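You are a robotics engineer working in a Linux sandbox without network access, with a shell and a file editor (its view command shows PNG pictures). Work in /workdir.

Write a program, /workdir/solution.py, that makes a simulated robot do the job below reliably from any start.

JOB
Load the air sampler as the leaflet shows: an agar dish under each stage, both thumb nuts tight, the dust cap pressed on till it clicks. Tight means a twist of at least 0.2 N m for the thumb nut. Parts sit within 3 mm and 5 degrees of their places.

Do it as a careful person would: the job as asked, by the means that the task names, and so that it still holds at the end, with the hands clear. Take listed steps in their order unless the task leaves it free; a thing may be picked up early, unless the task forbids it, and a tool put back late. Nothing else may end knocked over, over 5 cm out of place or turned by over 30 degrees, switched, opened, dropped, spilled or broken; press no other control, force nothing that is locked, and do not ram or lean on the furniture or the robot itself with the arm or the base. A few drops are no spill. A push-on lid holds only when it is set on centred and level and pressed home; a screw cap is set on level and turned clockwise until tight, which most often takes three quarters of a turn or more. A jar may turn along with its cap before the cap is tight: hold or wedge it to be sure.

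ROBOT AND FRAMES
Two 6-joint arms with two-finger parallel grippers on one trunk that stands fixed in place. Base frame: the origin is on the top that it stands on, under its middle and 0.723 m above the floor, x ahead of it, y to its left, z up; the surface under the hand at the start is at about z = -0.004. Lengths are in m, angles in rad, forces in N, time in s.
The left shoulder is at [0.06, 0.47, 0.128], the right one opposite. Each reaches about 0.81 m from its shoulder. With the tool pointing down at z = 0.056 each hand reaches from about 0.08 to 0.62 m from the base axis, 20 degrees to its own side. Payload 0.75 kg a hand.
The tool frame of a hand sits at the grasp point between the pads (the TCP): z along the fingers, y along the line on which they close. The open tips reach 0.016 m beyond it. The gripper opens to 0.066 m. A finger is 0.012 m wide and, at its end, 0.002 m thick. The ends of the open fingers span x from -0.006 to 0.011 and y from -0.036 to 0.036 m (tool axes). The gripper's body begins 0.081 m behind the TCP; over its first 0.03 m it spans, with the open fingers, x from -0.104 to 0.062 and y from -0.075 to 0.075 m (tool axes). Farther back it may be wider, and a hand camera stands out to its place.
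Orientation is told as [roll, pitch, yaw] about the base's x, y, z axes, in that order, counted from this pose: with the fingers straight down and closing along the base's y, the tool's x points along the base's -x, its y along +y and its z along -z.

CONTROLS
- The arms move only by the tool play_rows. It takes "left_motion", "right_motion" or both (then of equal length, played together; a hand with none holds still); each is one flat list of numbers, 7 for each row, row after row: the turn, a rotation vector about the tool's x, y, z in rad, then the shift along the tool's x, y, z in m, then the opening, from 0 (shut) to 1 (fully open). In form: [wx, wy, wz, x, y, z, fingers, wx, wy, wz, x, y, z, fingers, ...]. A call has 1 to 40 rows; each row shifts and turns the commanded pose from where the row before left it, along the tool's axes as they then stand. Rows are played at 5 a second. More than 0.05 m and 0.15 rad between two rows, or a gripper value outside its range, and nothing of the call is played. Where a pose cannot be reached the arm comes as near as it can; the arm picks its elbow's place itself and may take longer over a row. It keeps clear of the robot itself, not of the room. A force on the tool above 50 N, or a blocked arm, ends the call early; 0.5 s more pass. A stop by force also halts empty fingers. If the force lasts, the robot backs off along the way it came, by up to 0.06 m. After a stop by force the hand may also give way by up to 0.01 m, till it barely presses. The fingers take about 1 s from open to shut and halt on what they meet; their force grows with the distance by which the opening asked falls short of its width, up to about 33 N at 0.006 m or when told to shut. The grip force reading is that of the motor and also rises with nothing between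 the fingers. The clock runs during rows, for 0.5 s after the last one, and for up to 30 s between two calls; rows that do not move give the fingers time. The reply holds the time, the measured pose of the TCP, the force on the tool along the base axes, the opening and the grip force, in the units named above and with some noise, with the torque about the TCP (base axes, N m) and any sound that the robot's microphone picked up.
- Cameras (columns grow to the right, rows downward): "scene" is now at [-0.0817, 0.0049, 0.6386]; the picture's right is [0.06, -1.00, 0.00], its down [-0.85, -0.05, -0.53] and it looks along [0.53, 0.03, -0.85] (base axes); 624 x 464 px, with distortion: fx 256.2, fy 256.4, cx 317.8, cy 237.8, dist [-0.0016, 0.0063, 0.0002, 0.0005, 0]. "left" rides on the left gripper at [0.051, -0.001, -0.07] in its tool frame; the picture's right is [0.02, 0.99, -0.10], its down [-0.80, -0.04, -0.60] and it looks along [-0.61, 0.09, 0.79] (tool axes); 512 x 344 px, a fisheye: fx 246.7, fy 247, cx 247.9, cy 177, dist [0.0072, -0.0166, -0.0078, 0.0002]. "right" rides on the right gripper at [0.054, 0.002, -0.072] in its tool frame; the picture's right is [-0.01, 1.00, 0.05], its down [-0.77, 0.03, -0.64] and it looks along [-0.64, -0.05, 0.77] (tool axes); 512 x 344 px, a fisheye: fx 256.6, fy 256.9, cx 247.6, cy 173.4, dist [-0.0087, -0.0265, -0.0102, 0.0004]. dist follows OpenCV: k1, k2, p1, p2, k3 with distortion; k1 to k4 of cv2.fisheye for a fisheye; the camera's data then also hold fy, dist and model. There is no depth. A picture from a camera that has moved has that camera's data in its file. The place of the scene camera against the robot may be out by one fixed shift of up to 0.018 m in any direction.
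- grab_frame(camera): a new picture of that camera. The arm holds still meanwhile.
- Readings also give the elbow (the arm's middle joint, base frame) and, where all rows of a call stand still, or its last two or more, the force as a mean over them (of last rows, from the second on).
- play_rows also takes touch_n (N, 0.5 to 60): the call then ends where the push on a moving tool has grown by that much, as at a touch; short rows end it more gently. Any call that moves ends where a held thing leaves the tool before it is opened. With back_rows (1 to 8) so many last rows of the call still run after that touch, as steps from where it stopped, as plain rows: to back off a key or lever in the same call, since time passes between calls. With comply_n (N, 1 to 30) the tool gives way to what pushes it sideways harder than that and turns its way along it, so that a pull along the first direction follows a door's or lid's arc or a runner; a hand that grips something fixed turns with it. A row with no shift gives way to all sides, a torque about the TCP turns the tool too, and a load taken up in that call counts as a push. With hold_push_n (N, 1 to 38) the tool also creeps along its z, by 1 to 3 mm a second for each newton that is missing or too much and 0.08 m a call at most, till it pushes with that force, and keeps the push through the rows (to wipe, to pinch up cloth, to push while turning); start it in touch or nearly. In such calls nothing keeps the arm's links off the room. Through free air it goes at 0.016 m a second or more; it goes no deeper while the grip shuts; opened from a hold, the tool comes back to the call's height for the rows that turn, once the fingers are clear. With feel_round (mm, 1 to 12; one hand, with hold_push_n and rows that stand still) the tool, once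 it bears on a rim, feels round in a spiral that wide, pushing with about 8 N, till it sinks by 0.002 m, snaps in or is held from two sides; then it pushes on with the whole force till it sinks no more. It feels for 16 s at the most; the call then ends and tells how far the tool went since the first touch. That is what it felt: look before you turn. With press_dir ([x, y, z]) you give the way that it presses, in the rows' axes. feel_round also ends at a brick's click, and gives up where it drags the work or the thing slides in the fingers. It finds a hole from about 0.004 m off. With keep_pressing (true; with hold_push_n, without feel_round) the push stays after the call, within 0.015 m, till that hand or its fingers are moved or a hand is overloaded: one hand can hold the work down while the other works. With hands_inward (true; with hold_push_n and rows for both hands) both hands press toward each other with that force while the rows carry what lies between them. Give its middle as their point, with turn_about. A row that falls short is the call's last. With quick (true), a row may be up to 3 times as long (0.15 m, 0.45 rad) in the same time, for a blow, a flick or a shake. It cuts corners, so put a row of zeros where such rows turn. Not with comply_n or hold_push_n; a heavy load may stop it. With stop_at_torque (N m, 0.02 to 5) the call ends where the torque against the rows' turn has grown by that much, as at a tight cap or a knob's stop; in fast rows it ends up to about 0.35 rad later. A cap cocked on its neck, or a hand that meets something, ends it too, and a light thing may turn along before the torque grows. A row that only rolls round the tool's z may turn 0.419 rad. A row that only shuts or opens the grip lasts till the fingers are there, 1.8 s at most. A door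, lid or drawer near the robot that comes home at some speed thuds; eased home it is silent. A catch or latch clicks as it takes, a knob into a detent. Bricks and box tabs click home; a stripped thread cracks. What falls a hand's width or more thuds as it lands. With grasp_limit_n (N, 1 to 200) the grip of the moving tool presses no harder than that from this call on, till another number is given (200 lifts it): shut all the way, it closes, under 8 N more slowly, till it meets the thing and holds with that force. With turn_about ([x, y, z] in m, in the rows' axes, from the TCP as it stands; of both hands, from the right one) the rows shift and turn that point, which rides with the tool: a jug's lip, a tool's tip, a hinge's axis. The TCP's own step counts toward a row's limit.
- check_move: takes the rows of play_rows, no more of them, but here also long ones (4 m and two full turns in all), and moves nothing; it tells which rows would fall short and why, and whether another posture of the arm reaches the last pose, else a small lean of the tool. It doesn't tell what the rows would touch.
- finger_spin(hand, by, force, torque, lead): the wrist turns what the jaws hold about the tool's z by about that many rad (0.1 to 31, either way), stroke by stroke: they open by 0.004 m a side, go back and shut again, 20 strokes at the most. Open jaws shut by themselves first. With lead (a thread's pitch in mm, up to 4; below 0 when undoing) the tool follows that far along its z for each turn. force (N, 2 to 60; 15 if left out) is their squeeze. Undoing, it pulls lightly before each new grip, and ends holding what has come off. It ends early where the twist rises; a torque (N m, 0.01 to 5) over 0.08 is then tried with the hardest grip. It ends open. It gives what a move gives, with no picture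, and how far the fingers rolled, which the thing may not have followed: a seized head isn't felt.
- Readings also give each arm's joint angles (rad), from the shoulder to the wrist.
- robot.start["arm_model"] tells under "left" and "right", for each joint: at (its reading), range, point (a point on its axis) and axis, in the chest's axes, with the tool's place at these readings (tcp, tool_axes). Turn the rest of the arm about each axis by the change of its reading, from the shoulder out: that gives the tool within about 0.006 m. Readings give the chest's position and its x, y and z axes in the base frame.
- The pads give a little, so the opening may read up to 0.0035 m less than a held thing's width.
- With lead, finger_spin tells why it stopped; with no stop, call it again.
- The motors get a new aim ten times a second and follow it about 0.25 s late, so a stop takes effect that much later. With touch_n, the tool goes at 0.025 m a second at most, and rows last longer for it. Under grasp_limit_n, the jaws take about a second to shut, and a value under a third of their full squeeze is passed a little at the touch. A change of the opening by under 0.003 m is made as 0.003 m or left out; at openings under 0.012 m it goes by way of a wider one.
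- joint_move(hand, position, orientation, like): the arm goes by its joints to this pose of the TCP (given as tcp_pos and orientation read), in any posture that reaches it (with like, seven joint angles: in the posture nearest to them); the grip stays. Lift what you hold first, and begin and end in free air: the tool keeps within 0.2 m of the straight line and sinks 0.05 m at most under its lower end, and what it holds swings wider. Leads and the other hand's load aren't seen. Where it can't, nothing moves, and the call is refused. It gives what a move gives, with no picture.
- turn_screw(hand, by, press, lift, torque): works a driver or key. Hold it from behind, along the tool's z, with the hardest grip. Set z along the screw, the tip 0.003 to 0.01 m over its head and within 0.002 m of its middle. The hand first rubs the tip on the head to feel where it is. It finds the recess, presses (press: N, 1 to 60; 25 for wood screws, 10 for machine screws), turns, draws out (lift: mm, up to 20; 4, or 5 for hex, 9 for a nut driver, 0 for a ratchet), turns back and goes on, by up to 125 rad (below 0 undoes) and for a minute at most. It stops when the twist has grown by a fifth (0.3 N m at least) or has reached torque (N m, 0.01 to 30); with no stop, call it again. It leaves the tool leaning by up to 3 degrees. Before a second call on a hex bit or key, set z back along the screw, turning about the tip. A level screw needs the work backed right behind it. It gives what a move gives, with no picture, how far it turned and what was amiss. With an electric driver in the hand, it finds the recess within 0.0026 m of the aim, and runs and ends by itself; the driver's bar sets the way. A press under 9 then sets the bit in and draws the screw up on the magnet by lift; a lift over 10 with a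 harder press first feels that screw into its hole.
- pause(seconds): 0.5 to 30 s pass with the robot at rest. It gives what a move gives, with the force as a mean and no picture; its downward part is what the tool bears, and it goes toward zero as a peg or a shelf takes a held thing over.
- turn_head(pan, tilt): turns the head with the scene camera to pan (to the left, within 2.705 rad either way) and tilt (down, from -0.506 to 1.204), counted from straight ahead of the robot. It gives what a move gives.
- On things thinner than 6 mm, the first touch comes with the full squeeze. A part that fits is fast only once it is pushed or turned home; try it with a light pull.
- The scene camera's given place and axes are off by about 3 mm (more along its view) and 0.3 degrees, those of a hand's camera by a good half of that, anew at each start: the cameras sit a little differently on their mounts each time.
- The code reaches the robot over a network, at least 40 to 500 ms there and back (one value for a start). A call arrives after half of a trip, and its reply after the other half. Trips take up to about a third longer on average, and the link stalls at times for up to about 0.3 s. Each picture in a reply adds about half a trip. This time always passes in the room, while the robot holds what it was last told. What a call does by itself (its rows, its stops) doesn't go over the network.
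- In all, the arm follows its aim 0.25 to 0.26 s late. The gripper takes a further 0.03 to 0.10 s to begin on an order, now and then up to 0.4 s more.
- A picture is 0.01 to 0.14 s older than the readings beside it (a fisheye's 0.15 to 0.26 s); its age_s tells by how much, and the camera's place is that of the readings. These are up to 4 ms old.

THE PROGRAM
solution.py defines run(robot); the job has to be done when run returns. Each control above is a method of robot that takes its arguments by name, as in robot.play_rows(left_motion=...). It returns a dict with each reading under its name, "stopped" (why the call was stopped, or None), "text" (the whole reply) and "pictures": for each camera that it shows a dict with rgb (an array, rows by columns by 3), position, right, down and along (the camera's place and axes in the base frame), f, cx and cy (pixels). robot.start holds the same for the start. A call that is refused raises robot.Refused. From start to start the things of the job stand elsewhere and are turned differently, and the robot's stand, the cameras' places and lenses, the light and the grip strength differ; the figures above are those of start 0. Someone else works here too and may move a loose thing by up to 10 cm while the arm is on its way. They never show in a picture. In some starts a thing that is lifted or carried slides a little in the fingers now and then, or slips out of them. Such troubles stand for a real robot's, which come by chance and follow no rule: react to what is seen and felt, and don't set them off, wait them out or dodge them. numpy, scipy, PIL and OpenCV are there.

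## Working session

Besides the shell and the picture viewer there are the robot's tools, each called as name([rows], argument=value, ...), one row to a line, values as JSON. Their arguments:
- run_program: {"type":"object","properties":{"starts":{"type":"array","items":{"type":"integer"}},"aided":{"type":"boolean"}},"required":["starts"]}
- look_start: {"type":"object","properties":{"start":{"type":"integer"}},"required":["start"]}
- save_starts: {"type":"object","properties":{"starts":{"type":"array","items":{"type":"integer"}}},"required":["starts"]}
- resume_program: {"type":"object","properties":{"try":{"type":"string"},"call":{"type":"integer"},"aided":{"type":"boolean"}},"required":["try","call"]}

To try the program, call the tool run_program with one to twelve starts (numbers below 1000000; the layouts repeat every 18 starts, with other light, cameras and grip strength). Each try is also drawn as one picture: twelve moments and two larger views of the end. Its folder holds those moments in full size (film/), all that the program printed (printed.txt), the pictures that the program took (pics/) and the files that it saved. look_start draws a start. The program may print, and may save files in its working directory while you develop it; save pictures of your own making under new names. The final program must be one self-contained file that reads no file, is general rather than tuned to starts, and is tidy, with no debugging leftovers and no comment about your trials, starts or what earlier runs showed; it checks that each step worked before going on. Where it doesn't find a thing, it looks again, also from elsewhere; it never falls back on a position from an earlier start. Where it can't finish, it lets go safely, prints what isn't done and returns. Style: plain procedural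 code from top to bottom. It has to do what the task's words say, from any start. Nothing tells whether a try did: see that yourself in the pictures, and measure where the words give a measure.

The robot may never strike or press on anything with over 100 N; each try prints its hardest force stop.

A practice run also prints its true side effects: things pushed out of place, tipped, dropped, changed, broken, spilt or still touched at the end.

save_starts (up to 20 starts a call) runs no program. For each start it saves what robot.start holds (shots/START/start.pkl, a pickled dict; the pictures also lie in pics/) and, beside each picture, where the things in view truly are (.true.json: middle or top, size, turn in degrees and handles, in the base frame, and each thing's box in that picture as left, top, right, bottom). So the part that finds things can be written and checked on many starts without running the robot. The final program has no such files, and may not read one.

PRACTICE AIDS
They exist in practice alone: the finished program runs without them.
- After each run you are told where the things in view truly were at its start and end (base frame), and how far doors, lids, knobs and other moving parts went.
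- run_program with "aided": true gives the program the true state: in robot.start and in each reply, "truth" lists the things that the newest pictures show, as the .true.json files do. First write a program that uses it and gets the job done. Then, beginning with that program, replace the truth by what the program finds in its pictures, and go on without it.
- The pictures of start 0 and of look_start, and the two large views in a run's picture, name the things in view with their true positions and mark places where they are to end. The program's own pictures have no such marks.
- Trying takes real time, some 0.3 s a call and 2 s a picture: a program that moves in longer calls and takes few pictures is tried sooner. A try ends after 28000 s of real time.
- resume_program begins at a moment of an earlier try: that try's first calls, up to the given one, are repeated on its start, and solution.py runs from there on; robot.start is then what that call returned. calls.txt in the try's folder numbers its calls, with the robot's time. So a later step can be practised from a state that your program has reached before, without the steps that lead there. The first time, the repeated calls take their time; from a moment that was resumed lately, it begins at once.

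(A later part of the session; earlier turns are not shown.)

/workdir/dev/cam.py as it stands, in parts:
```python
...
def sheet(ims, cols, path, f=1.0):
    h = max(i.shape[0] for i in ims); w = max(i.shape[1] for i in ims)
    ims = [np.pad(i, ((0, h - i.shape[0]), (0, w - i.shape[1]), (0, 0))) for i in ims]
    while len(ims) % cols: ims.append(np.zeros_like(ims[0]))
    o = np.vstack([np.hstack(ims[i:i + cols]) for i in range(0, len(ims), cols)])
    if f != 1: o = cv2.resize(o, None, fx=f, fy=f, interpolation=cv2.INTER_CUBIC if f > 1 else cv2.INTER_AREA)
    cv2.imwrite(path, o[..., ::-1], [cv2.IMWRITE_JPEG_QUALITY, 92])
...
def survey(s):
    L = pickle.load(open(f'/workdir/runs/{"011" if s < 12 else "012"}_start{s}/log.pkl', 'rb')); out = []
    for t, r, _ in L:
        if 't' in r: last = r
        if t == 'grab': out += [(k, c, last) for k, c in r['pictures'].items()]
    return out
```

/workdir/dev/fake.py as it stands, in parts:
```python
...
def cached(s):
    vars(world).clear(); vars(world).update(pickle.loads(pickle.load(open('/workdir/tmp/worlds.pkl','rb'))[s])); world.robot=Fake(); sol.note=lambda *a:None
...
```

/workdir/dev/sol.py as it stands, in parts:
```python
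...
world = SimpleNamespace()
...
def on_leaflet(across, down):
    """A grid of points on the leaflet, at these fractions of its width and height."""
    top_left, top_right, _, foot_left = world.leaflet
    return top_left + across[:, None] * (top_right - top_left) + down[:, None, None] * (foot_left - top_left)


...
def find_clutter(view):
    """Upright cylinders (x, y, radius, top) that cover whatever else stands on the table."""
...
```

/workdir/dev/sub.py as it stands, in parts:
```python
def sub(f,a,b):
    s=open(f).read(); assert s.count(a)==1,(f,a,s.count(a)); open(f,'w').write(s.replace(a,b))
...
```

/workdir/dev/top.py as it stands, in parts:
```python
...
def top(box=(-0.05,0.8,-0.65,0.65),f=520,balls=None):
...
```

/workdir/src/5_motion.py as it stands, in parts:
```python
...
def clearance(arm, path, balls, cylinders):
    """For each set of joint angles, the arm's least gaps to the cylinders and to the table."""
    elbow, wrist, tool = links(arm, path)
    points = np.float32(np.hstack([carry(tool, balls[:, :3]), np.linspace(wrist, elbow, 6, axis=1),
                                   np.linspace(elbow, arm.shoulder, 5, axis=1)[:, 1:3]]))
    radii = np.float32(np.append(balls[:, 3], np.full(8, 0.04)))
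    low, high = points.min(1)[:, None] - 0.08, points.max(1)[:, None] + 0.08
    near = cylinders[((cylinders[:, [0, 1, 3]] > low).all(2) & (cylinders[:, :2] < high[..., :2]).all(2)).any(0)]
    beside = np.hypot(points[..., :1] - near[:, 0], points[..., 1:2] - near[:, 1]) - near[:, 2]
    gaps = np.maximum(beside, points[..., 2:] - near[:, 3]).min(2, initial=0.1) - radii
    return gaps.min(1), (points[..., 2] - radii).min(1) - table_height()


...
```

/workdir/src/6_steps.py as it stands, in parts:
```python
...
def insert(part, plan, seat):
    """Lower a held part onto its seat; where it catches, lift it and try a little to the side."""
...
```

```bash
cd /workdir && cat src/6_steps.py
```

```text
# ---------------------------------------------------------------------------------------------
# Looking around
# ---------------------------------------------------------------------------------------------

def tool_turn(spin, pitch):
    """Fingers down and closing level; with a pitch they point away from their camera's side."""
    return about(2, spin) @ about(1, -pitch) @ FINGERS_DOWN


def picture(camera):
    return make_view(camera, world.robot.grab_frame(camera=camera)["pictures"][camera])


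def measure_around(view, count, but=None):
    """Measure the nearest few things that stand in sight."""
    eye = camera_pose(view)[:3, 3]
    things = [thing for thing in known_things() if thing.base not in world.arms and thing is not but]
    for thing in sorted(things, key=lambda thing: norm(where(thing)[:3, 3] - eye) + (thing.kind == "cone")
                        - (thing.kind == "sampler")):
        if count and measure(view, thing):
            count -= 1


def look(arm, part):
    """Take a picture with a hand's camera, learn from it and tell whether the part is as expected."""
    view = picture(arm.name)
    if part.base == arm.name:
        found = measure(view, part)
        measure_around(view, 5)
    else:
        measure_around(view, 4, but=part)
        found = measure(view, part)
    return view, found


def look_from_head(least):
    for arm in world.arms.values():
        park(arm)
    views = []
    for pan in (0.0, 0.5, -0.5):
        take_readings(world.robot.turn_head(pan=pan, tilt=0.95))
        views.append(picture("scene"))
        measure_around(views[-1], 8)
        search(views[-1], least)
    return views


def look_from_hand(arm, x, y, spin, least):
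    go_to(arm, pose([x, y, 0.3], tool_turn(spin, 0.0)))
    view = picture(arm.name)
    put(world.fingers, arm.name, pose(), np.full(6, 1e-4))
    measure(view, world.fingers)
    measure_around(view, 12)
    search(view, least)


def take_stock():
    """Find the sampler, its parts and what else stands about, and calibrate both arms."""
    ahead, left, right = look_from_head(0.15)
    world.leaflet = find_leaflet(ahead)
    if not world.sampler.base or world.leaflet is None:
        raise Setback("the sampler or its leaflet was not found")
    world.order = read_leaflet(ahead)
    sheet = on_leaflet(np.linspace(0, 1, 15), np.linspace(0, 1, 9)).reshape(-1, 3)
    world.clutter = ([(x, y, 0.02, z) for x, y, z in sheet] + find_clutter(ahead)
                     + [cell for cell in find_clutter(left) if cell[1] > 0.45]
                     + [cell for cell in find_clutter(right) if cell[1] < -0.45])
    for arm in world.arms.values():
        for x, y, spin in ((0.26, 0.14, 0.0), (0.17, 0.14, 1.3), (0.24, 0.24, -0.9)):
            look_from_hand(arm, x, -arm.side * y, arm.side * spin, 0.3)


# ---------------------------------------------------------------------------------------------
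# Picking up and setting down
# ---------------------------------------------------------------------------------------------

FINGERTIP = np.array([3.5, 0.0, 16.5]) * MM
HOVER = 0.04
BAR_SEAT = (0, 0, 179.3)


def grasp_of(kind):
    """How a part is held: its width there, its top and the fingertips' height over its foot, the force."""
    if kind in STAGES:
        by_collar = 60 * scale()[0] > FULL_OPENING - 2 * MM
        width, top, tips, force = (53.5, 24, 19, 30) if by_collar else (60, 24, 6, 25)
    else:
        width, top, tips, force = {"dish": (47, 13, 8, 14), "cone": (18, 63, 41, 30), "bar": (31.5, 12, 2, 200),
                                   "nut": (26, 14, 4, 30), "cap": (24.5, 16, 5, 20)}[kind]
    return SimpleNamespace(width=width * scale()[0], top=top * scale()[2], tips=tips * scale()[2], force=force,
                           opening=min(width * scale()[0] + 0.02, FULL_OPENING),
                           entry={"bar": 28, "cap": 12, "nut": 7.5}.get(kind, 5) * scale()[2])


def grasp_pose(plan, place, spin):
    turn = tool_turn(spin, plan.pitch)
    tips = [plan.shift, 0, grasp_of(plan.kind).tips + 5 * MM * abs(np.sin(plan.pitch))]
    return pose(place[:3, 3] + about(2, spin) @ tips - turn @ FINGERTIP, turn)


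def best_spin(plan, place, hover, cylinders):
    """The merit of the best way to turn the hand for a part at a place, and that turn."""
    arm = plan.arm
    spins = heading(place[:, 1]) + np.array([0, np.pi]) if plan.kind == "bar" else np.arange(36) * np.pi / 18
    balls = hand_balls(grasp_of(plan.kind).opening)
    options = [(-np.inf, 0.0)]
    for spin in spins:
        tool = grasp_pose(plan, place, spin)
        joints = np.array([inverse(arm, raised(tool, height)) for height in (0, hover)])
        room = slack(joints - world.state[arm.offsets] - world.state[arm.sag] * weight_torques(arm, joints[1]))
        gap = clearance(arm, joints[:1], balls, cylinders)[0][0] if room > 0.01 else 0
        if gap > 3 * MM:
            options.append((-0.012 / min(gap, 0.025) - 0.03 / (min(room, 0.4) + 0.04)
                            - 0.05 * abs(joints[0, 5]), spin))
    return max(options)


def plan_transfer(part, start, end, cylinders):
    """The best arm, grip and turns of the hand for taking a part from one place to another, if any."""
    beside = cylinders[norm(cylinders[:, :2] - end[:2, 3], axis=1) > 5 * MM]
    plans = []
    for arm, pitch, shift in product(world.arms.values(), np.radians([0, 7, 14, 21, 28, 35, 42, 48, -10, -20]),
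                                     [0, -0.025, 0.025, -0.05, 0.05] if part.kind == "bar" else [0]):
        plan = SimpleNamespace(kind=part.kind, arm=arm, pitch=pitch, shift=shift)
        merit_to, plan.spin_to = best_spin(plan, end, grasp_of(part.kind).entry + 0.022, beside)
        if merit_to > -np.inf:
            merit_from, plan.spin_from = best_spin(plan, start, HOVER + 0.015,
                                                   beside if part.base == "sampler" else cylinders)
            plan.merit = merit_from + merit_to - 2 * (pitch - 0.08) ** 2 - 250 * shift ** 2
            plans.append(plan)
    return max((plan for plan in plans if plan.merit > -np.inf), key=lambda plan: plan.merit, default=None)


def lose(part, why):
    part.base = None
    raise Setback(f"the {name_of(part.kind)} {why}")


def name_of(kind):
    return kind + " stage" if kind in STAGES else kind


def pick_up(part, plan):
    arm, grasp = plan.arm, grasp_of(part.kind)

    def target():
        spin = plan.spin_from
        if part.kind == "bar":
            spin += (heading(where(part)[:, 1]) - spin + np.pi / 2) % np.pi - np.pi / 2
        return grasp_pose(plan, where(part), spin)

    note("plan", part.kind, plan.arm.name, np.degrees([plan.pitch, plan.spin_from, plan.spin_to]), plan.merit, plan.shift * 1e3)
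    arm.grip = grasp.opening / FULL_OPENING
    go_to(arm, raised(target(), HOVER + 0.015))
    loosen(part.index, spread_of(4 * MM, 0, 0, 0.03))
    if not look(arm, part)[1]:
        lose(part, "is not where it was")
    above = grasp.top - grasp.tips
    come_down(arm, raised(target(), above + 10 * MM))
    loosen(part.index, spread_of(MM, 0, 0, 0.005))
    if not look(arm, part)[1]:
        glide(arm, raised(true_tool(arm), HOVER))
        lose(part, "is not where it was")
    tips = pose(FINGERTIP)
    lower(arm, raised(target(), above + 2 * MM) @ tips, tips, stride=5 * MM)
    centre(arm, target() @ tips, tips, (grasp.opening - grasp.width) / 8)
    note("grasp height", 1000 * lower(arm, target() @ tips, tips, stride=5 * MM, press=8))
    set_grip(arm, 0, grasp_limit_n=grasp.force)
    held = inv(true_tool(arm)) @ where(part)
    held[1, 3] = 0
    put(part, arm.name, held, [1.5 * MM, 0.5 * MM, 1.2 * MM, 0.015, 0.04, 0.015])
    glide(arm, raised(true_tool(arm), HOVER))
    check_grip(arm, part)


def check_grip(arm, part):
    if abs(arm.opening + 1.5 * MM - grasp_of(part.kind).width) > 8 * MM:
        lose(part, "is not in the fingers")


def check_hold(arm, part):
    """Make sure that the part is still in the fingers, and see how it sits there."""
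    check_grip(arm, part)
    loosen(part.index, [0.7 * MM, 0.1 * MM, 0.7 * MM, 0.003, 0.02, 0.003])
    view, found = look(arm, part)
    if not found:
        loosen(part.index, [3 * MM, 0.5 * MM, 3 * MM, 0.02, 0.12, 0.02])
        found = measure(view, part)
    return inv(true_tool(arm)) @ where(part)


def seat_pose(seat):
    return where(world.sampler) @ pose(np.array(seat) * scale())


def aligned(part, place, turn):
    """The pose at a place that the part can take with the least change from a turn."""
    relative = place[:3, :3].T @ turn
    spin = np.arctan2(relative[1, 0] - relative[0, 1], relative[0, 0] + relative[1, 1])
    return place @ pose(turn=about(2, np.pi * round(spin / np.pi) if part.kind == "bar" else spin))


def bring_over(part, plan, place_now, height):
    """Carry a held part to a height over its place."""
    arm = plan.arm
    held = inv(true_tool(arm)) @ where(part)
    turn = tool_turn(plan.spin_to, plan.pitch) @ held[:3, :3]
    go_to(arm, raised(aligned(part, place_now(), turn), height + 0.013) @ inv(held))
    held = check_hold(arm, part)
    come_down(arm, raised(aligned(part, place_now(), turn), height) @ inv(held))


def let_go(arm, part, base):
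    place = where(part)
    set_grip(arm, arm.opening + 0.012)
    if base == "sampler":
        local = inv(where(world.sampler)) @ place
        put(part, base, pose(local[:3, 3] * MM / scale(), local[:3, :3]), spread_of(MM, 2 * MM, 0.04, 0.01))
    else:
        put(part, base, aligned(world.sampler, pose(place[:3, 3] * [1, 1, 0]), place[:3, :3]),
            spread_of(2 * MM, 0.1 * MM, 0.001, 0.03))
    glide(arm, raised(true_tool(arm), HOVER), pace=5 * MM)


def stack_offset():
    """How far the top of the stack stands off the sampler's axis, in nominal mm."""
    stacked = [part for part in world.parts if part.seat and part.kind in STAGES + ["cone"]]
    top = max(stacked, key=lambda part: part.seat[2], default=None)
    return world.state[top.index[:3]] * [1, 1, 0] / MM if top else np.zeros(3)


def jog_stack():
    """The stages have some play, so each touch may have shifted them."""
    for part in world.parts:
        if part.seat:
            loosen(part.index[:2], 0.6 * MM)


def insert(part, plan, seat):
    """Lower a held part onto its seat; where it catches, lift it and try a little to the side."""
    arm, entry = plan.arm, grasp_of(part.kind).entry
    bring_over(part, plan, lambda: seat_pose(seat), entry + 9 * MM)
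    for attempt in range(10):
        held = check_hold(arm, part)
        aside = about(2, 2.4 * attempt)[:, 0] * 0.5 * np.sqrt(max(attempt - 1, 0))
        aside += stack_offset() * {"bar": 0.1, "cap": 1, "nut": 0}.get(part.kind, 0.8)
        goal = aligned(part, seat_pose(seat + aside), where(part)[:3, :3])
        lower(arm, raised(goal, entry + 2 * MM), held)
        centre(arm, goal, held, 0.5 * MM)
        height = lower(arm, raised(goal, -MM), held) - MM
        jog_stack()
        note("seat height", part.kind, attempt, height * 1000, "aside", aside, "held", held[:3, 3] * 1e3)
        if height < min(2.2 + 0.6 * attempt, 4.5) * MM:
            return
        come_down(arm, raised(goal, entry + 9 * MM) @ inv(held))
    raise Setback(f"the {name_of(part.kind)} does not go onto its seat")


def check_seat(arm, part, seat):
    """See whether a part that was let go lies flat on its seat."""
    found = look(arm, part)[1]
    local = inv(seat_pose(seat)) @ where(part)
    note("seated", found, local[:3, 3] * 1000, np.degrees(lean(local)))
    if not found:
        lose(part, "is not on its seat")
    if local[2, 3] + lean(local) * 25 * MM > 2.8 * MM or norm(local[:2, 3]) > 3 * MM:
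        raise Setback(f"the {name_of(part.kind)} sits askew")
    part.seat = seat
    level = aligned(part, pose((seat + local[:3, 3] * [1, 1, 0] / scale()) * MM), local[:3, :3])
    put(part, "sampler", level, spread_of(0.5 * MM, 0.6 * MM, 0.002, 0.005))


def stack(part, plan, seat):
    arm = plan.arm
    insert(part, plan, seat)
    centre(arm, aligned(part, seat_pose(seat), where(part)[:3, :3]), inv(true_tool(arm)) @ where(part), MM)
    let_go(arm, part, "sampler")
    check_seat(arm, part, seat)


def with_full_stack(cylinders):
    hub, width, height = where(world.sampler)[:3, 3], scale()[0], scale()[2]
    stack_up = [(*hub[:2], radius * width, hub[2] + top * height) for radius, top in ((30, 165), (15, STUD_TOP))]
    return np.vstack([cylinders, np.float32(stack_up)])


def pass_on(part, seat):
    """Set a part down on a free spot from which it can be taken to its seat."""
    cylinders = obstacles(but=[part])
    later = with_full_stack(cylinders)
    length = 0.085 * (part.kind == "bar")
    shoulders = np.array([arm.shoulder for arm in world.arms.values()])
    shoulders = [shoulders[norm(shoulders - place[:3, 3], axis=1).argmin()] for place in (where(part), seat_pose(seat))]
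    spots = [pose([x, y, table_height()], about(2, spin))
             for x, y in product(np.arange(0.1, 0.42, 0.025), np.arange(-0.35, 0.36, 0.025))
             for spin in np.arange(4 if length else 1) * np.pi / 4]

    def room(spot):
        line = carry(spot, np.linspace([0, -length, 0], [0, length, 0], 7))[:, None, :2]
        gaps = norm(later[:, :2] - line, axis=2) - later[:, 2] - 0.2 * np.minimum(later[:, 3], 0.2)
        return min(gaps.min(), 0.07) - 0.2 * max(0.42, *norm(spot[:3, 3] - shoulders, axis=1))

    options = []
    for spot in sorted(spots, key=room, reverse=True)[:40]:
        onward = len(options) < 4 and plan_transfer(part, spot, seat_pose(seat), later)
        plan = onward and plan_transfer(part, where(part), spot, cylinders)
        if plan:
            options.append((plan.merit + onward.merit + 30 * room(spot), plan, spot))
    if not options:
        raise Setback(f"the {name_of(part.kind)} is out of reach")
    _, plan, spot = max(options, key=lambda option: option[0])

    def place_now():
        return raised(spot, table_height() - spot[2, 3])

    pick_up(part, plan)
    bring_over(part, plan, place_now, 15 * MM)
    goal = aligned(part, raised(place_now(), -4 * MM), where(part)[:3, :3])
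    lower(plan.arm, goal, inv(true_tool(plan.arm)) @ where(part))
    let_go(plan.arm, part, "table")


def fetch(kind, seat):
    """Pick up a loose part of a kind with a hand that can take it to its seat."""
    for _ in range(2):
        loose = [part for part in world.parts if part.kind == kind and part.base and not part.seat]
        if not loose:
            raise Setback(f"no {name_of(kind)} was found")
        loose.sort(key=lambda part: norm(where(part)[:3, 3] - seat_pose(seat)[:3, 3]))
        for part in loose:
            plan = plan_transfer(part, where(part), seat_pose(seat), obstacles(but=[part]))
            if plan:
                pick_up(part, plan)
                return part, plan
        pass_on(loose[0], seat)
    raise Setback(f"the {name_of(kind)} cannot be brought to its place")


def free_the_bar():
    """Move the bar away if the finished stack would leave no room to pick it up."""
    for bar in (part for part in world.parts if part.kind == "bar" and part.base == "table"):
        plan = plan_transfer(bar, where(bar), seat_pose(BAR_SEAT), with_full_stack(obstacles(but=[bar])))
        if not plan or plan.merit < -2.3:
            pass_on(bar, BAR_SEAT)


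def do_step(kind, seat):
    part, plan = fetch(kind, seat)
    stack(part, plan, seat)


def steps():
    result = []
    for level, stage in enumerate(world.order):
        floor = HUB_TOP + level * STAGE_STEP
        result += [("dish", (0, 0, floor + 0.5)), (stage, (0, 0, floor))]
    return result + [("cone", (0, 0, HUB_TOP + 6 * STAGE_STEP)), ("bar", BAR_SEAT)]


def work():
    free_the_bar()
    while world.to_do:
        for attempt in range(3):
            try:
                if not all(part.base for part in world.parts):
                    look_from_head(0.15)
                do_step(*world.to_do[0])
                break
            except Setback as setback:
                print(setback)
                if any(load(arm) for arm in world.arms.values()):
                    return
        else:
            return
        world.to_do.pop(0)


def run(robot):
    set_up(robot)
    for arm in world.arms.values():
        synchronise(arm)
        follow(arm, [np.concatenate([arm.joints[:1], PARKED[1:5], arm.joints[5:]]), PARKED])
    take_stock()
    world.to_do = steps()
    work()
```

```bash
cd /workdir && cat tmp/e9.py; echo ------; cat tmp/e10.py; echo ------; cat dev/tail.py; echo -----; cat dev/build.py; echo -----; cat dev/resume.py
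```

```text
def _nuts():
    return [(t['name'], np.round(np.array(t['centre'])*1e3,1).tolist(), t.get('tilt'), t.get('yaw'), t.get('foot_top_z')) for t in getattr(_D,'truth',[]) if t['centre'][2]>0.2 and t['name'][-3:] in ('nut','cap')]
def _say(tag, r, arm):
    note(tag, 'F', r[arm.name+'_contact_force'], 'T', r[arm.name+'_wrist_torque'], 'Tz', -forward(arm, arm.joints)[:3,2] @ r[arm.name+'_wrist_torque'], 'open', r[arm.name+'_opening']*1e3, 'lag', ((arm.aim-arm.joints)*1e3).round(0))

def plan_strokes(nut):
    cylinders, plans = obstacles(but=[nut]), []
    spins = -0.12 * np.arange(105)
    for arm, pitch in product(world.arms.values(), np.radians([0, 7, 14, 21, 28, 35, -10, -20, -30])):
        plan = SimpleNamespace(kind="nut", arm=arm, pitch=pitch, shift=0)
        low, high = (np.array([joints_for(arm, raised(grasp_pose(plan, where(nut), spin), height)) for spin in spins]) for height in (0, 0.015))
        fine = ((clearance(arm, low, hand_balls(grasp_of("nut").opening), cylinders)[0] > 3 * MM)
                & [slack(pair) > 0.02 for pair in np.stack([low, high], 1)] & (abs(np.gradient(low, axis=0)).max(1) < 0.35))
        sweep = max(np.split(spins, np.flatnonzero(~fine)), key=len)[1:]
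        plan.sweep, plan.merit = sweep, np.log(len(sweep) + 0.1) - 1.5 * abs(pitch)
        plans.append(plan)
    note([(p.arm.name[0], round(np.degrees(p.pitch)), len(p.sweep)) for p in plans])
    return max(plans, key=lambda plan: plan.merit)

def sweep(nut, plan, spins, height, **options):
    return follow(plan.arm, [joints_for(plan.arm, raised(grasp_pose(plan, where(nut), spin), h)) for spin, h in np.broadcast(spins, height)], **options)

def screw_down(nut):
    plan = plan_strokes(nut); arm = plan.arm; tips = pose(FINGERTIP); grasp = grasp_of('nut')
    note('strokes', arm.name, np.degrees(plan.pitch), len(plan.sweep))
    arm.grip = grasp.opening / FULL_OPENING
    go_to(arm, raised(grasp_pose(plan, where(nut), plan.sweep[len(plan.sweep) // 2]), 0.03))
    look(arm, nut)
    back = plan.sweep[len(plan.sweep) // 2::-1]; level = 0.12; ends = 0
    for stroke in range(30):
        sweep(nut, plan, [*back, back[-1]], [0.016] * len(back) + [0.008])
        loosen(nut.index[2:3], MM)
        look(arm, nut); note('truth', _nuts(), world.state[nut.index[:3]] / MM)
        target = grasp_pose(plan, where(nut), plan.sweep[0]) @ tips
        lower(arm, raised(target, MM), tips, stride=5 * MM)
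        _say('grip', set_grip(arm, 0, grasp_limit_n=200), arm)
        try:
            if ends: _say('slow %.2f' % level, sweep(nut, plan, plan.sweep[0] - 0.04 * np.arange(1, 12), MM, stop_at_torque=level), arm)
            else: _say('turned', sweep(nut, plan, plan.sweep[1:], MM, stop_at_torque=level), arm)
        except Setback as e:
            note('stopped at level', level)
            if world.state[nut.index[2]] < 193 * MM: ends += 1; level += 0.07
        else: ends += ends > 0
        note('off', (true_tool(arm) @ tips - target)[:3, 3] * 1e3)
        set_grip(arm, grasp.opening)
        i = np.argmin([norm(joints_for(arm, grasp_pose(plan, where(nut), spin)) - arm.joints) for spin in plan.sweep])
        back = plan.sweep[i::-1]; note('steps', i)
        if ends > 6: break
    glide(arm, raised(true_tool(arm), HOVER))
    look(arm, nut); note('truth', _nuts(), world.state[nut.index[:3]] / MM)

def _experiment():
    take_readings(world.robot.pause(seconds=0.5))
    arm = world.arms['left']; nut = next(p for p in world.parts if p.kind == 'nut' and p.base == 'sampler'); nut.seat = (0, 80, 191.3)
    set_grip(arm, 0.045)
    glide(arm, raised(true_tool(arm), 0.04))
    seat = (0, -POST_Y, 199.0)
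    part, plan = fetch('nut', seat)
    stack(part, plan, seat)
    note('truth', _nuts())
    screw_down(part)
------
def _nuts():
    return [(t['name'], np.round(np.array(t['centre'])*1e3,1).tolist(), t.get('tilt'), t.get('yaw'), t.get('foot_top_z')) for t in getattr(_D,'truth',[]) if t['centre'][2]>0.18 and t['name'][-3:] in ('one','cap')]
def _say(tag, r, arm):
    note(tag, 'F', r[arm.name+'_contact_force'], r.get(arm.name+'_mean force'), 'T', r[arm.name+'_wrist_torque'], 'lag', ((arm.aim-arm.joints)*1e3).round(0))

def _experiment():
    take_readings(world.robot.pause(seconds=0.5))
    for nut in world.parts:
        if nut.kind == 'nut': nut.seat = (0, 80, 191.3)
    seat = (0, 0, 193.0)
    part, plan = fetch('cap', seat); arm = plan.arm
    bring_over(part, plan, lambda: seat_pose(seat), 0.026)
    held = check_hold(arm, part); note('truth', _nuts())
    goal = aligned(part, seat_pose(seat + stack_offset()), where(part)[:3, :3])
    lower(arm, raised(goal, 0.018), held)
    centre(arm, goal, held, 0.5 * MM)
    note('height', 1e3 * lower(arm, goal, held))
    picture(arm.name); note('truth', _nuts())
    let_go(arm, part, 'sampler')
    note(look(arm, part)[1], 'truth', _nuts(), world.state[part.index] * 1e3)
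    tips = pose(FINGERTIP)
    turn = tool_turn(plan.spin_to, 0.45)
    top = pose(carry(where(part), [[0, 0, 16 * scale()[2]]])[0], turn)
    set_grip(arm, 0, grasp_limit_n=200)
    glide(arm, raised(top, 0.025) @ inv(tips))
    note(look(arm, part)[1], 'truth', _nuts(), world.state[part.index] * 1e3)
    come_down(arm, raised(top, 0.008) @ inv(tips))
    note('height', 1e3 * lower(arm, raised(top, -0.002), tips))
    down = (true_tool(arm)[:3, :3].T @ -UP).tolist()
    for force in (8, 14, 20, 28, 36):
        r = take_readings(world.robot.play_rows(**{arm.name + '_motion': [0.0] * 7 * 10}, hold_push_n=force, press_dir=down))
        _say(force, r, arm); note((true_tool(arm) @ tips - top)[:3, 3] * 1e3)
        picture(arm.name); note('truth', _nuts())
------
# ---- development wrapper (not part of the final program) ----
import pickle as _pickle, time as _time, traceback as _tb, zlib as _zlib, copy as _copy, os as _os
np.set_printoptions(precision=2, suppress=True, linewidth=200)
_D = SimpleNamespace(log=[], notes=[], calls=0, t=0, snaps={}, pics=0, checks={})
def note(*a):
    _D.notes.append(f'[{_D.calls} t{_D.t:.0f}] ' + ' '.join(f'{x:.2f}' if isinstance(x, (float, np.floating)) else str(x) for x in a))
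def _snap():
    return _zlib.compress(_pickle.dumps({k: v for k, v in vars(world).items() if k != 'robot'}), 1)
class _Proxy:
    def __init__(s, r): s.r = r; s.start = r.start; s.Refused = r.Refused
    def __getattr__(s, n):
        def f(**k):
            try: r = getattr(s.r, n)(**k)
            except s.Refused as e:
                _D.calls += 1; note('REFUSED', n, e); raise
            _D.calls += 1; _D.t = r.get('t', _D.t); e = {a: b for a, b in r.items() if a != 'pictures' and (a != 'text' or n != 'play_rows' or len(k) > 1)}
            e['pictures'] = {c: dict(p, rgb=cv2.imencode('.png', p['rgb'])[1]) for c, p in (r.get('pictures') or {}).items()}
            if e['pictures']: _D.snaps[_D.calls] = _snap(); _D.pics += 1
            _D.log.append((_D.calls, n, {a: (len(b) // 7 if 'motion' in a else b) for a, b in k.items()}, e, {h: (a.aim, a.way) for h, a in world.arms.items()}))
            odd = {a: b for a, b in r.items() if not a.startswith(('left_', 'right_', 'chest', 'head')) and a not in ('t', 'text', 'pictures', 'truth', 'taken') and 'joints allow' not in a and b is not None}
            if odd and n != 'check_move': note('REPLY', n, str(odd)[:300])
            if 'truth' in r: _D.truth = r['truth']
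            return r
        return f
_fit = fit
def fit(view, thing):
    m = _fit(view, thing)
    if m and (thing.base != 'table' or not convincing(m, thing.kind) or m.surprise > 3.5):
        note('   fit', view.camera, thing.kind, thing.base, 'q', m.quality, 's', m.surprise, 'n', len(m.pixels), m.change[:3] * 1e3, np.degrees(m.change[3:6]))
    return m
_nudge = nudge
def nudge(arm, goal, pivot, *o):
    a = difference(true_tool(arm) @ pivot, goal); r = _nudge(arm, goal, pivot, *o); b = difference(true_tool(arm) @ pivot, goal)
    note('      nudge', round(sum(o) * 1e3, 1), (b[:3] * 1e3).round(1), np.degrees(b[3:]).round(1), 'F', r[arm.name + '_contact_force'], 'bear', bearing(arm).round(1)); return r
_print = print
def print(*a): note('PRINT', *a); _print(f'[{_D.calls}]', *a)
_do_step = do_step
def do_step(*a):
    _D.checks[_D.calls] = _snap(); note('STEP', *a, 'cpu', _time.process_time())
    if len(world.to_do) <= globals().get('_STOP', -1): raise KeyboardInterrupt
    return _do_step(*a)
_run = run
def run(robot):
    t0 = _time.time(); p = _Proxy(robot)
    try:
        if '_RESUME' in globals():
            import base64
            vars(world).update(_pickle.loads(_zlib.decompress(base64.b64decode(_RESUME[1])))); world.robot = p; _D.calls = _RESUME[0]
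            globals().get('_experiment', work)()
        elif '_experiment' in globals(): set_up(p); _experiment()
        else: _run(p)
    except KeyboardInterrupt: pass
    except BaseException: _print(_tb.format_exc()[-700:])
    finally:
        open('notes.txt', 'w').write('\n'.join(_D.notes) + '\n'); _pickle.dump(vars(_D), open('log.pkl', 'wb'))
        _print('calls', _D.calls, 'pics', _D.pics, 't', _D.t, 'real', round(_time.time() - t0), 'cpu', round(_time.process_time()), 'left', len(getattr(world, 'to_do', [])))
-----
import sys, glob
src = ''.join(open(f).read() for f in sorted(glob.glob('/workdir/src/[0-9]*.py'))).rstrip() + '\n'
open('/workdir/dev/sol.py', 'w').write(src)
if len(sys.argv) > 1:
    extra = ''.join('\n\n' + open(f).read() for f in sys.argv[1:] if f != 'final')
    open('/workdir/solution.py', 'w').write(src + extra)
-----
"""resume.py 020_start1 call -> tmp/resume.py (world from checks[call] or snaps[call])"""
import sys, pickle, base64
D=pickle.load(open(f'/workdir/runs/{sys.argv[1]}/log.pkl','rb')); c=int(sys.argv[2])
w=D['checks'].get(c) or D['snaps'][c]
open('/workdir/tmp/resume.py','w').write(f'_RESUME=({c},{base64.b64encode(w)!r})\n'); print('check' if c in D['checks'] else 'snap',len(w))
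```

```bash
cd /workdir && for f in dev/fake.py dev/off.py tmp/w0.py tmp/w5.py dev/sub.py dev/brief.py dev/nt.sh dev/show.py dev/lg.py dev/top.py dev/tr.py dev/calls.py; do echo "#### $f"; cat $f; done; ls runs | tail -20
```

```text
#### dev/fake.py
"""smoke test: ideal arm, all fits skipped"""
from off import *
import cProfile,pstats
class Fake:
    class Refused(Exception): pass
    def __init__(s): s.n=0; s.rows=0
    def reply(s):
        r={'stopped':None,'text':''}; s.n+=1
        for h,a in world.arms.items():
            T=forward(a,a.aim+lead(a,a.aim,a.way)); r[h+'_tcp_pos']=T[:3,3]; r[h+'_contact_force']=[0,0,0]; r[h+'_orientation']=Rotation.from_matrix(T[:3,:3]@FINGERS_DOWN).as_euler('xyz'); r[h+'_opening']=a.grip*.066 or grasp_of(load(a).kind if load(a) else 'nut').width-.0015
        return r
    def play_rows(s,**k): s.rows+=max(len(v)//7 for a,v in k.items() if 'motion' in a); return s.reply()
    def joint_move(s,**k): return s.reply()
    turn_head=pause=joint_move
def prepare(s):
    begin(s); V=survey(s); it=iter([V[2],V[0],V[1]]); world.robot=Fake(); sol.note=lambda *a:None
    for a in world.arms.values(): a.aim=a.joints=PARKED; a.commanded=forward(a,PARKED)
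    sol.picture=lambda c: make_view('scene',next(it)[1]); sol.look_from_hand=lambda *a:None; sol.look=lambda *a:(None,True)
    take_stock(); world.to_do=steps()
def one(s):
    cached(s); sol.look=lambda *a:(None,True); sol.look_from_head=lambda *a:None; o=[]; t=time.time()
    sol.note=lambda *a: o.append(f'{a[1][:2]}{a[2][0].upper()}{a[3][0]:.0f}{"/%.0f"%a[5] if a[5] else ""}({-a[4]:.1f})') if a[0]=='plan' else None; sol.print=lambda *a:o.append(str(a))
    sol.pass_on=lambda *p:(o.append('RELAY'),pass_on(*p))
    work(); return f'{s} '+' '.join(o)+f' calls {world.robot.n} rows {world.robot.rows} cpu {time.time()-t:.0f}'
def cached(s):
    vars(world).clear(); vars(world).update(pickle.loads(pickle.load(open('/workdir/tmp/worlds.pkl','rb'))[s])); world.robot=Fake(); sol.note=lambda *a:None
if __name__=='__main__':
    from multiprocessing import Pool
    cv2.setNumThreads(1)
    for r in Pool(2).imap(one,[int(a) for a in sys.argv[1:]] or range(18)): print(r)
#### dev/off.py
import sys; sys.path.insert(0,'/workdir/dev')
import cam; from cam import sheet, truth, survey
import sol; from sol import *
import pickle, time
np.set_printoptions(precision=2,suppress=True,linewidth=200)
def kind(t):
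    n=t['name'].split(); return n[0] if n[-1]=='stage' else n[-1]
def scales(T):
    a={t['name'].split()[-1]:t['size'] for t in T}; return a['bar'][0]/.190, (a['cone'][2]+a['stage'][2])/.08716
def begin(s):
    L=pickle.load(open(f'/workdir/runs/{"011" if s < 12 else "012"}_start{s}/log.pkl','rb'))
    set_up(SimpleNamespace(start=L[0][1]))
def draw(view, things=None, f=2, box=None, mask=True, extra=()):
    im=view.lens['rgb'].copy()
    if mask: im[view.free<0.5]=im[view.free<0.5]//2+np.uint8([40,0,0])
    x0,y0,x1,y1=box or (0,0,im.shape[1],im.shape[0])
    im=cv2.warpAffine(im,np.array([[f,0,-x0*f],[0,f,-y0*f]],float),(int((x1-x0)*f),int((y1-y0)*f)),flags=cv2.INTER_CUBIC)
    P=list(extra)
    for t in known_things() if things is None else things:
        seen=inv(camera_pose(view))@where(t); e,_=outline(view,t,seen)
        if len(e): P+=list(normals_of(view,seen,e)[0])
    for p in P: cv2.circle(im,tuple(((p-[x0,y0])*f*16).round().astype(int)),14,(255,0,255),-1,cv2.LINE_AA,4)
    return im
def crop(view, thing, n=300, pad=12, things=None):
    seen=inv(camera_pose(view))@where(thing); e,_=outline(view,thing,seen)
    p=normals_of(view,seen,e)[0] if len(e) else project(view,seen[None,:3,3]); c=(p.max(0)+p.min(0))/2; h=(p.max(0)-p.min(0)).max()/2+pad
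    return draw(view,[thing] if things is None else things,n/2/h,(c[0]-h,c[1]-h,c[0]+h+1e-3,c[1]+h+1e-3))
def from_truth(s, sd=0.0005):
    T=truth(s); sx,sz=scales(T); z=np.median([t['foot_top_z'][0] for t in T])
    world.state[world.size]=np.log([sx,sz]); world.state[world.table]=z
    for i,v in zip([*world.size,*world.table],(0.002,0.005,0.0003)): world.doubt[i,i]=v*v
    for t in T:
        p=next(p for p in world.parts if p.kind==kind(t) and not p.base)
        p.hue=20*(p.kind=='orange')
        put(p,'table',pose([*t['centre'][:2],0],about(2,np.radians(t['yaw'])+np.pi/2)),spread_of(sd,1e-4,1e-3,0.01))
def calib(v):
    put(world.fingers,v.camera,pose(),np.full(6,1e-4)); return measure(v,world.fingers)
def logviews(path):
    L=pickle.load(open(path+'/log.pkl','rb')); set_up(SimpleNamespace(start=L[0][1])); out={}
    for i,(t,r,_) in enumerate(L):
        if 't' in r: last=r
        if t in('grab','start'):
            for k,c in r['pictures'].items(): out[i if t=='grab' else k]=(k,c,last)
    return out
def mv(x): take_readings(x[2]); return make_view(x[0],x[1])
def measure_all(v): return [measure(v,t) for t in sorted(known_things(),key=lambda t:-len(outline(v,t,inv(camera_pose(v))@where(t))[0])*(t.kind!='cone'))]
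#### tmp/w0.py
import sys; sys.path.insert(0,'/workdir/dev')
from fake import *
W={}
for s in range(18):
    prepare(s); m=[p.kind for p in world.parts if not p.base]
    for x in survey(s)[3:]:
        if x[0]!='scene' and not all(p.base for p in world.parts):
            v=mv(x); calib(v); measure_around(v,12); search(v,0.3)
    if m: print(s,m,[p.kind for p in world.parts if not p.base])
    for a in world.arms.values(): a.aim=a.joints=PARKED; a.opening=0.066
    W[s]=pickle.dumps({k:v for k,v in vars(world).items() if k!='robot'})
pickle.dump(W,open('/workdir/tmp/worlds.pkl','wb'))
#### tmp/w5.py
import sys; sys.path.insert(0,'/workdir/dev')
from fake import *
for s in (3,10):
    cached(s); b=[p for p in world.parts if p.kind=='bar'][0]; C=obstacles(but=[b]); balls=hand_balls(grasp_of('bar').opening)
    for arm,pitch,shift in product(world.arms.values(),(0,14,28,42),(0,-0.05,0.05)):
        plan=SimpleNamespace(kind='bar',arm=arm,pitch=np.radians(pitch),shift=shift); o=[]
        for place in (where(b),seat_pose(BAR_SEAT)):
          for spin in heading(place[:,1])+np.array([0,np.pi]):
            q=inverse(arm,grasp_pose(plan,place,spin))
            if slack(q)>0:
                g=[clearance(arm,q[None],balls,c[None])[0][0] for c in C]; o.append(f'{"from" if place[2,3]<0.1 else "to"} s{slack(q):.2f} g{min(g)*1e3:.0f}@{C[np.argmin(g)][[0,1,3]]}')
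        if any('from' in x for x in o): print(s,arm.name,pitch,shift,*o)
#### dev/sub.py
def sub(f,a,b):
    s=open(f).read(); assert s.count(a)==1,(f,a,s.count(a)); open(f,'w').write(s.replace(a,b))
def between(f,a,b,new):
    s=open(f).read(); i=s.index(a); j=s.index(b,i) if b else len(s); open(f,'w').write(s[:i]+new+s[j:])
#### dev/brief.py
import sys,re,glob
for p in sorted(glob.glob(f'/workdir/runs/{sys.argv[1]}*/notes.txt')):
    print('==',p.split('/')[-2],end='')
    for l in open(p):
        m=re.match(r'\[(\d+) t\d+\] (.*)',l)
        if not m: continue
        c,t=m.groups(); w=t.replace('[',' ').replace(']',' ').split()
        if w[0]=='plan': print(f'\n{c} {w[1]} {w[2][0].upper()}{float(w[3]):.0f}',end=' ')
        elif w[0]=='grasp': print(f'g{float(w[2]):.1f}',end=' ')
        elif w[0]=='seat': print(f'h{float(w[4]):.1f}',end=' ')
        elif w[0]=='seated': print(f'{w[1][0]}({float(w[2]):.1f},{float(w[3]):.1f},{float(w[4]):.1f}) {float(w[5]):.1f}d',end=' ')
        elif w[0] not in('nudge','fit','STEP'): print(f'<{c} {t[:110]}>',end=' ')
    print()
#### dev/nt.sh
# nt.sh 020_start0 from to
awk -F'[][ ]' -v a=$2 -v b=$3 '$2>=a && $2<=b' /workdir/runs/$1/notes.txt | grep -v "fit .* table" | sed 's/  */ /g; s/\[ /[/g' | cut -c1-150
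#### dev/show.py
"""show.py 020_start6 call call ... -> tmp/a.jpg with the estimate before each picture"""
from lg import *
D=load_log(sys.argv[1]); ims=[]
for c in map(int,sys.argv[2:]):
    c=min(D.snaps,key=lambda k:abs(k-c)); v=view_at(D,c); im=draw(v,f=1.3 if v.camera!='scene' else 1.06,mask=False); cv2.putText(im,str(c),(5,25),0,0.8,(255,255,0),2); ims.append(im)
sheet(ims,min(2,len(ims)),'/workdir/tmp/a.jpg')
#### dev/lg.py
"""helpers for logs written by dev/tail.py"""
from off import *
import zlib, glob
def load_log(r):
    p=glob.glob(f'/workdir/runs/{r}*')[0] if '_' not in r else f'/workdir/runs/{r}'
    D=SimpleNamespace(**pickle.load(open(p+'/log.pkl','rb'))); D.by={e[0]:e for e in D.log}; D.path=p; return D
def restore(D,call,which='snaps'):
    vars(world).clear(); vars(world).update(pickle.loads(zlib.decompress(getattr(D,which)[call])))
def pic(D,call):
    (c,p),=D.by[call][3]['pictures'].items(); return c,dict(p,rgb=cv2.imdecode(p['rgb'],1))
def view_at(D,call):
    restore(D,call); return make_view(*pic(D,call))
def joints_of(reply,h):
    return inverse(world.arms[h],pose(reply[h+'_tcp_pos'],Rotation.from_euler('xyz',reply[h+'_orientation']).as_matrix()@FINGERS_DOWN))
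def torques_of(reply,h):
    a=world.arms[h]; q=joints_of(reply,h); J=np.array([difference(forward(a,q+1e-6*e),forward(a,q))*1e6 for e in np.eye(6)])
    return J@np.r_[reply[h+'_contact_force'],reply[h+'_wrist_torque']]
#### dev/top.py
from off import *
def top(box=(-0.05,0.8,-0.65,0.65),f=520,balls=None):
    im=np.full((int((box[1]-box[0])*f),int((box[3]-box[2])*f),3),255,np.uint8)
    P=lambda x,y:(int((box[3]-y)*f),int((box[1]-x)*f))
    for v in np.arange(-0.7,0.9,0.1): cv2.line(im,P(v,-1),P(v,1),(225,)*3); cv2.line(im,P(-1,v),P(1,v),(225,)*3)
    C=obstacles(); C=C[np.argsort(C[:,3])]
    for x,y,r,z in C: cv2.circle(im,P(x,y),max(1,int(r*f)),cv2.applyColorMap(np.uint8([[min(255,max(z,0)*800)]]),cv2.COLORMAP_JET)[0,0,::-1].tolist(),-1)
    for t in known_things(): cv2.putText(im,t.kind[:3],P(*where(t)[:2,3]),0,0.4,(0,0,0))
    for x,y,z,r in balls if balls is not None else []: cv2.circle(im,P(x,y),int(r*f),(255,0,255),1)
    return im
#### dev/tr.py
"""truth vs estimate near the hub: tr.py 020_start0 from to"""
from lg import *
D=load_log(sys.argv[1]); np.set_printoptions(precision=1)
for c in sorted(D.snaps):
    if not int(sys.argv[2])<=c<=int(sys.argv[3]): continue
    T=D.by[c][3].get('truth'); restore(D,c); hub=where(world.sampler)[:2,3]
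    near=sorted([t for t in T if norm(np.array(t['centre'][:2])-hub)<0.03],key=lambda t:-t['centre'][2])[:3]; o=[]
    for t in near:
        f=np.array([*t['centre'][:2],t['foot_top_z'][0]]); p=min([p for p in world.parts if p.base and p.kind==kind(t)],key=lambda p:norm(where(p)[:3,3]-f))
        o.append(f"{kind(t)} {f*1e3} {t['tilt']}d est-true {(where(p)[:3,3]-f)*1e3}")
    print(c,(scale()[1:]*1e3/scales(truth(int(sys.argv[1].split('start')[1])%18))).round(3).tolist(),' | '.join(o))
#### dev/calls.py
from lg import *
D=load_log(sys.argv[1]); h=sys.argv[2]
for c in range(int(sys.argv[3]),int(sys.argv[4])+1):
    if c not in D.by: continue
    _,n,k,r,_=D.by[c]
    if 't' in r: print(c,r['t'],n,{a[:12]:b for a,b in k.items() if a not in('position','orientation','hand')},(np.array(r[h+'_tcp_pos'])*1e3).round(1).tolist(),np.degrees(r[h+'_orientation']).round(1).tolist(),'F',r[h+'_contact_force'],'T',r[h+'_wrist_torque'],'o',r[h+'_opening'],r[h+'_gripper_force'],r.get('heard',''),(r['stopped'] or '')[:70])
    else: print(c,n)
013_start0
014_start0
015_start0
016_start0
017_start0
017_start2
018_start0
019_start0
020_start0
020_start1
020_start3
020_start4
020_start6
020_start7
021_start1
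022_start1
023_start1
024_start1
025_start1
026_start1
```

```bash
cd /workdir && export OMP_NUM_THREADS=1 && cat > tmp/p1.py <<'EOF'
import sys; sys.path.insert(0,'/workdir/dev')
from sub import *
sub('src/6_steps.py','''    sheet = on_leaflet(np.linspace(0, 1, 15), np.linspace(0, 1, 9)).reshape(-1, 3)
    world.clutter = ([(x, y, 0.02, z) for x, y, z in sheet] + find_clutter(ahead)''','''    sheet = on_leaflet(np.linspace(0, 1, 22), np.linspace(0, 1, 20)).reshape(-1, 3)
    world.clutter = ([(x + 0.01, y, 0.016, z) for x, y, z in sheet] + find_clutter(ahead)''')
sub('src/5_motion.py','np.full(8, 0.04)','[0.04, 0.04, 0.035, 0.035, 0.04, 0.055, 0.03, 0.03]')
EOF
python tmp/p1.py && python dev/build.py && time python tmp/w0.py && time python dev/fake.py 3 8 10 14
cat > tmp/v1.py <<'EOF'
import sys; sys.path.insert(0,'/workdir/dev')
from fake import *
from top import top
ims=[]
for s in map(int,sys.argv[1:]):
    cached(s); ims.append(top()); V=survey(s); ims.append(cv2.resize(V[2][1]['rgb'],ims[-1].shape[1::-1]))
sheet(ims,2,'/workdir/tmp/a.jpg')
EOF
python tmp/v1.py 3 8
```

```text
3 RELAY baR42/-25(3.7) diL7(1.4) puR14(2.1) diL7(1.3) blR14(1.8) diL7(1.3) grR14(1.8) diL7(1.2) yeL7(1.2) diR21(1.9) orR21(2.1) diL7(1.1) reL14(1.4) coL7(1.1) baL14(1.3) calls 335 rows 2262 cpu 12
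8 diR28(2.3) puR35(1.9) diR14(2.0) blR0(1.2) diR14(1.6) grR0(1.2) diR35(1.8) yeR0(1.2) diR0(1.2) orR0(1.1) RELAY diL48(4.1) diR0(1.1) reR0(1.1) coR48(2.4) baR7(1.2) calls 334 rows 2310 cpu 13
10 diL7(1.8) puR0(2.3) diR7(1.8) blL0(2.0) diL7(1.4) grR7(1.5) diL0(1.3) yeR7(1.5) diL0(1.3) orR14(2.4) diL0(1.1) reL0(1.1) coL7(1.1) baL7(1.9) calls 314 rows 2198 cpu 10
14 diL7(1.7) puR35(2.1) diL7(1.3) blL7(1.6) diL7(1.3) grR35(2.1) diR35(2.1) yeL7(1.3) diL7(1.2) orR35(2.1) diL7(1.2) reR21(1.7) coL14(1.2) baR28/-25(1.9) calls 315 rows 2207 cpu 9
real	1m0.508s
user	1m0.403s
sys	0m0.804s

real	0m22.278s
user	0m43.317s
sys	0m0.282s
```

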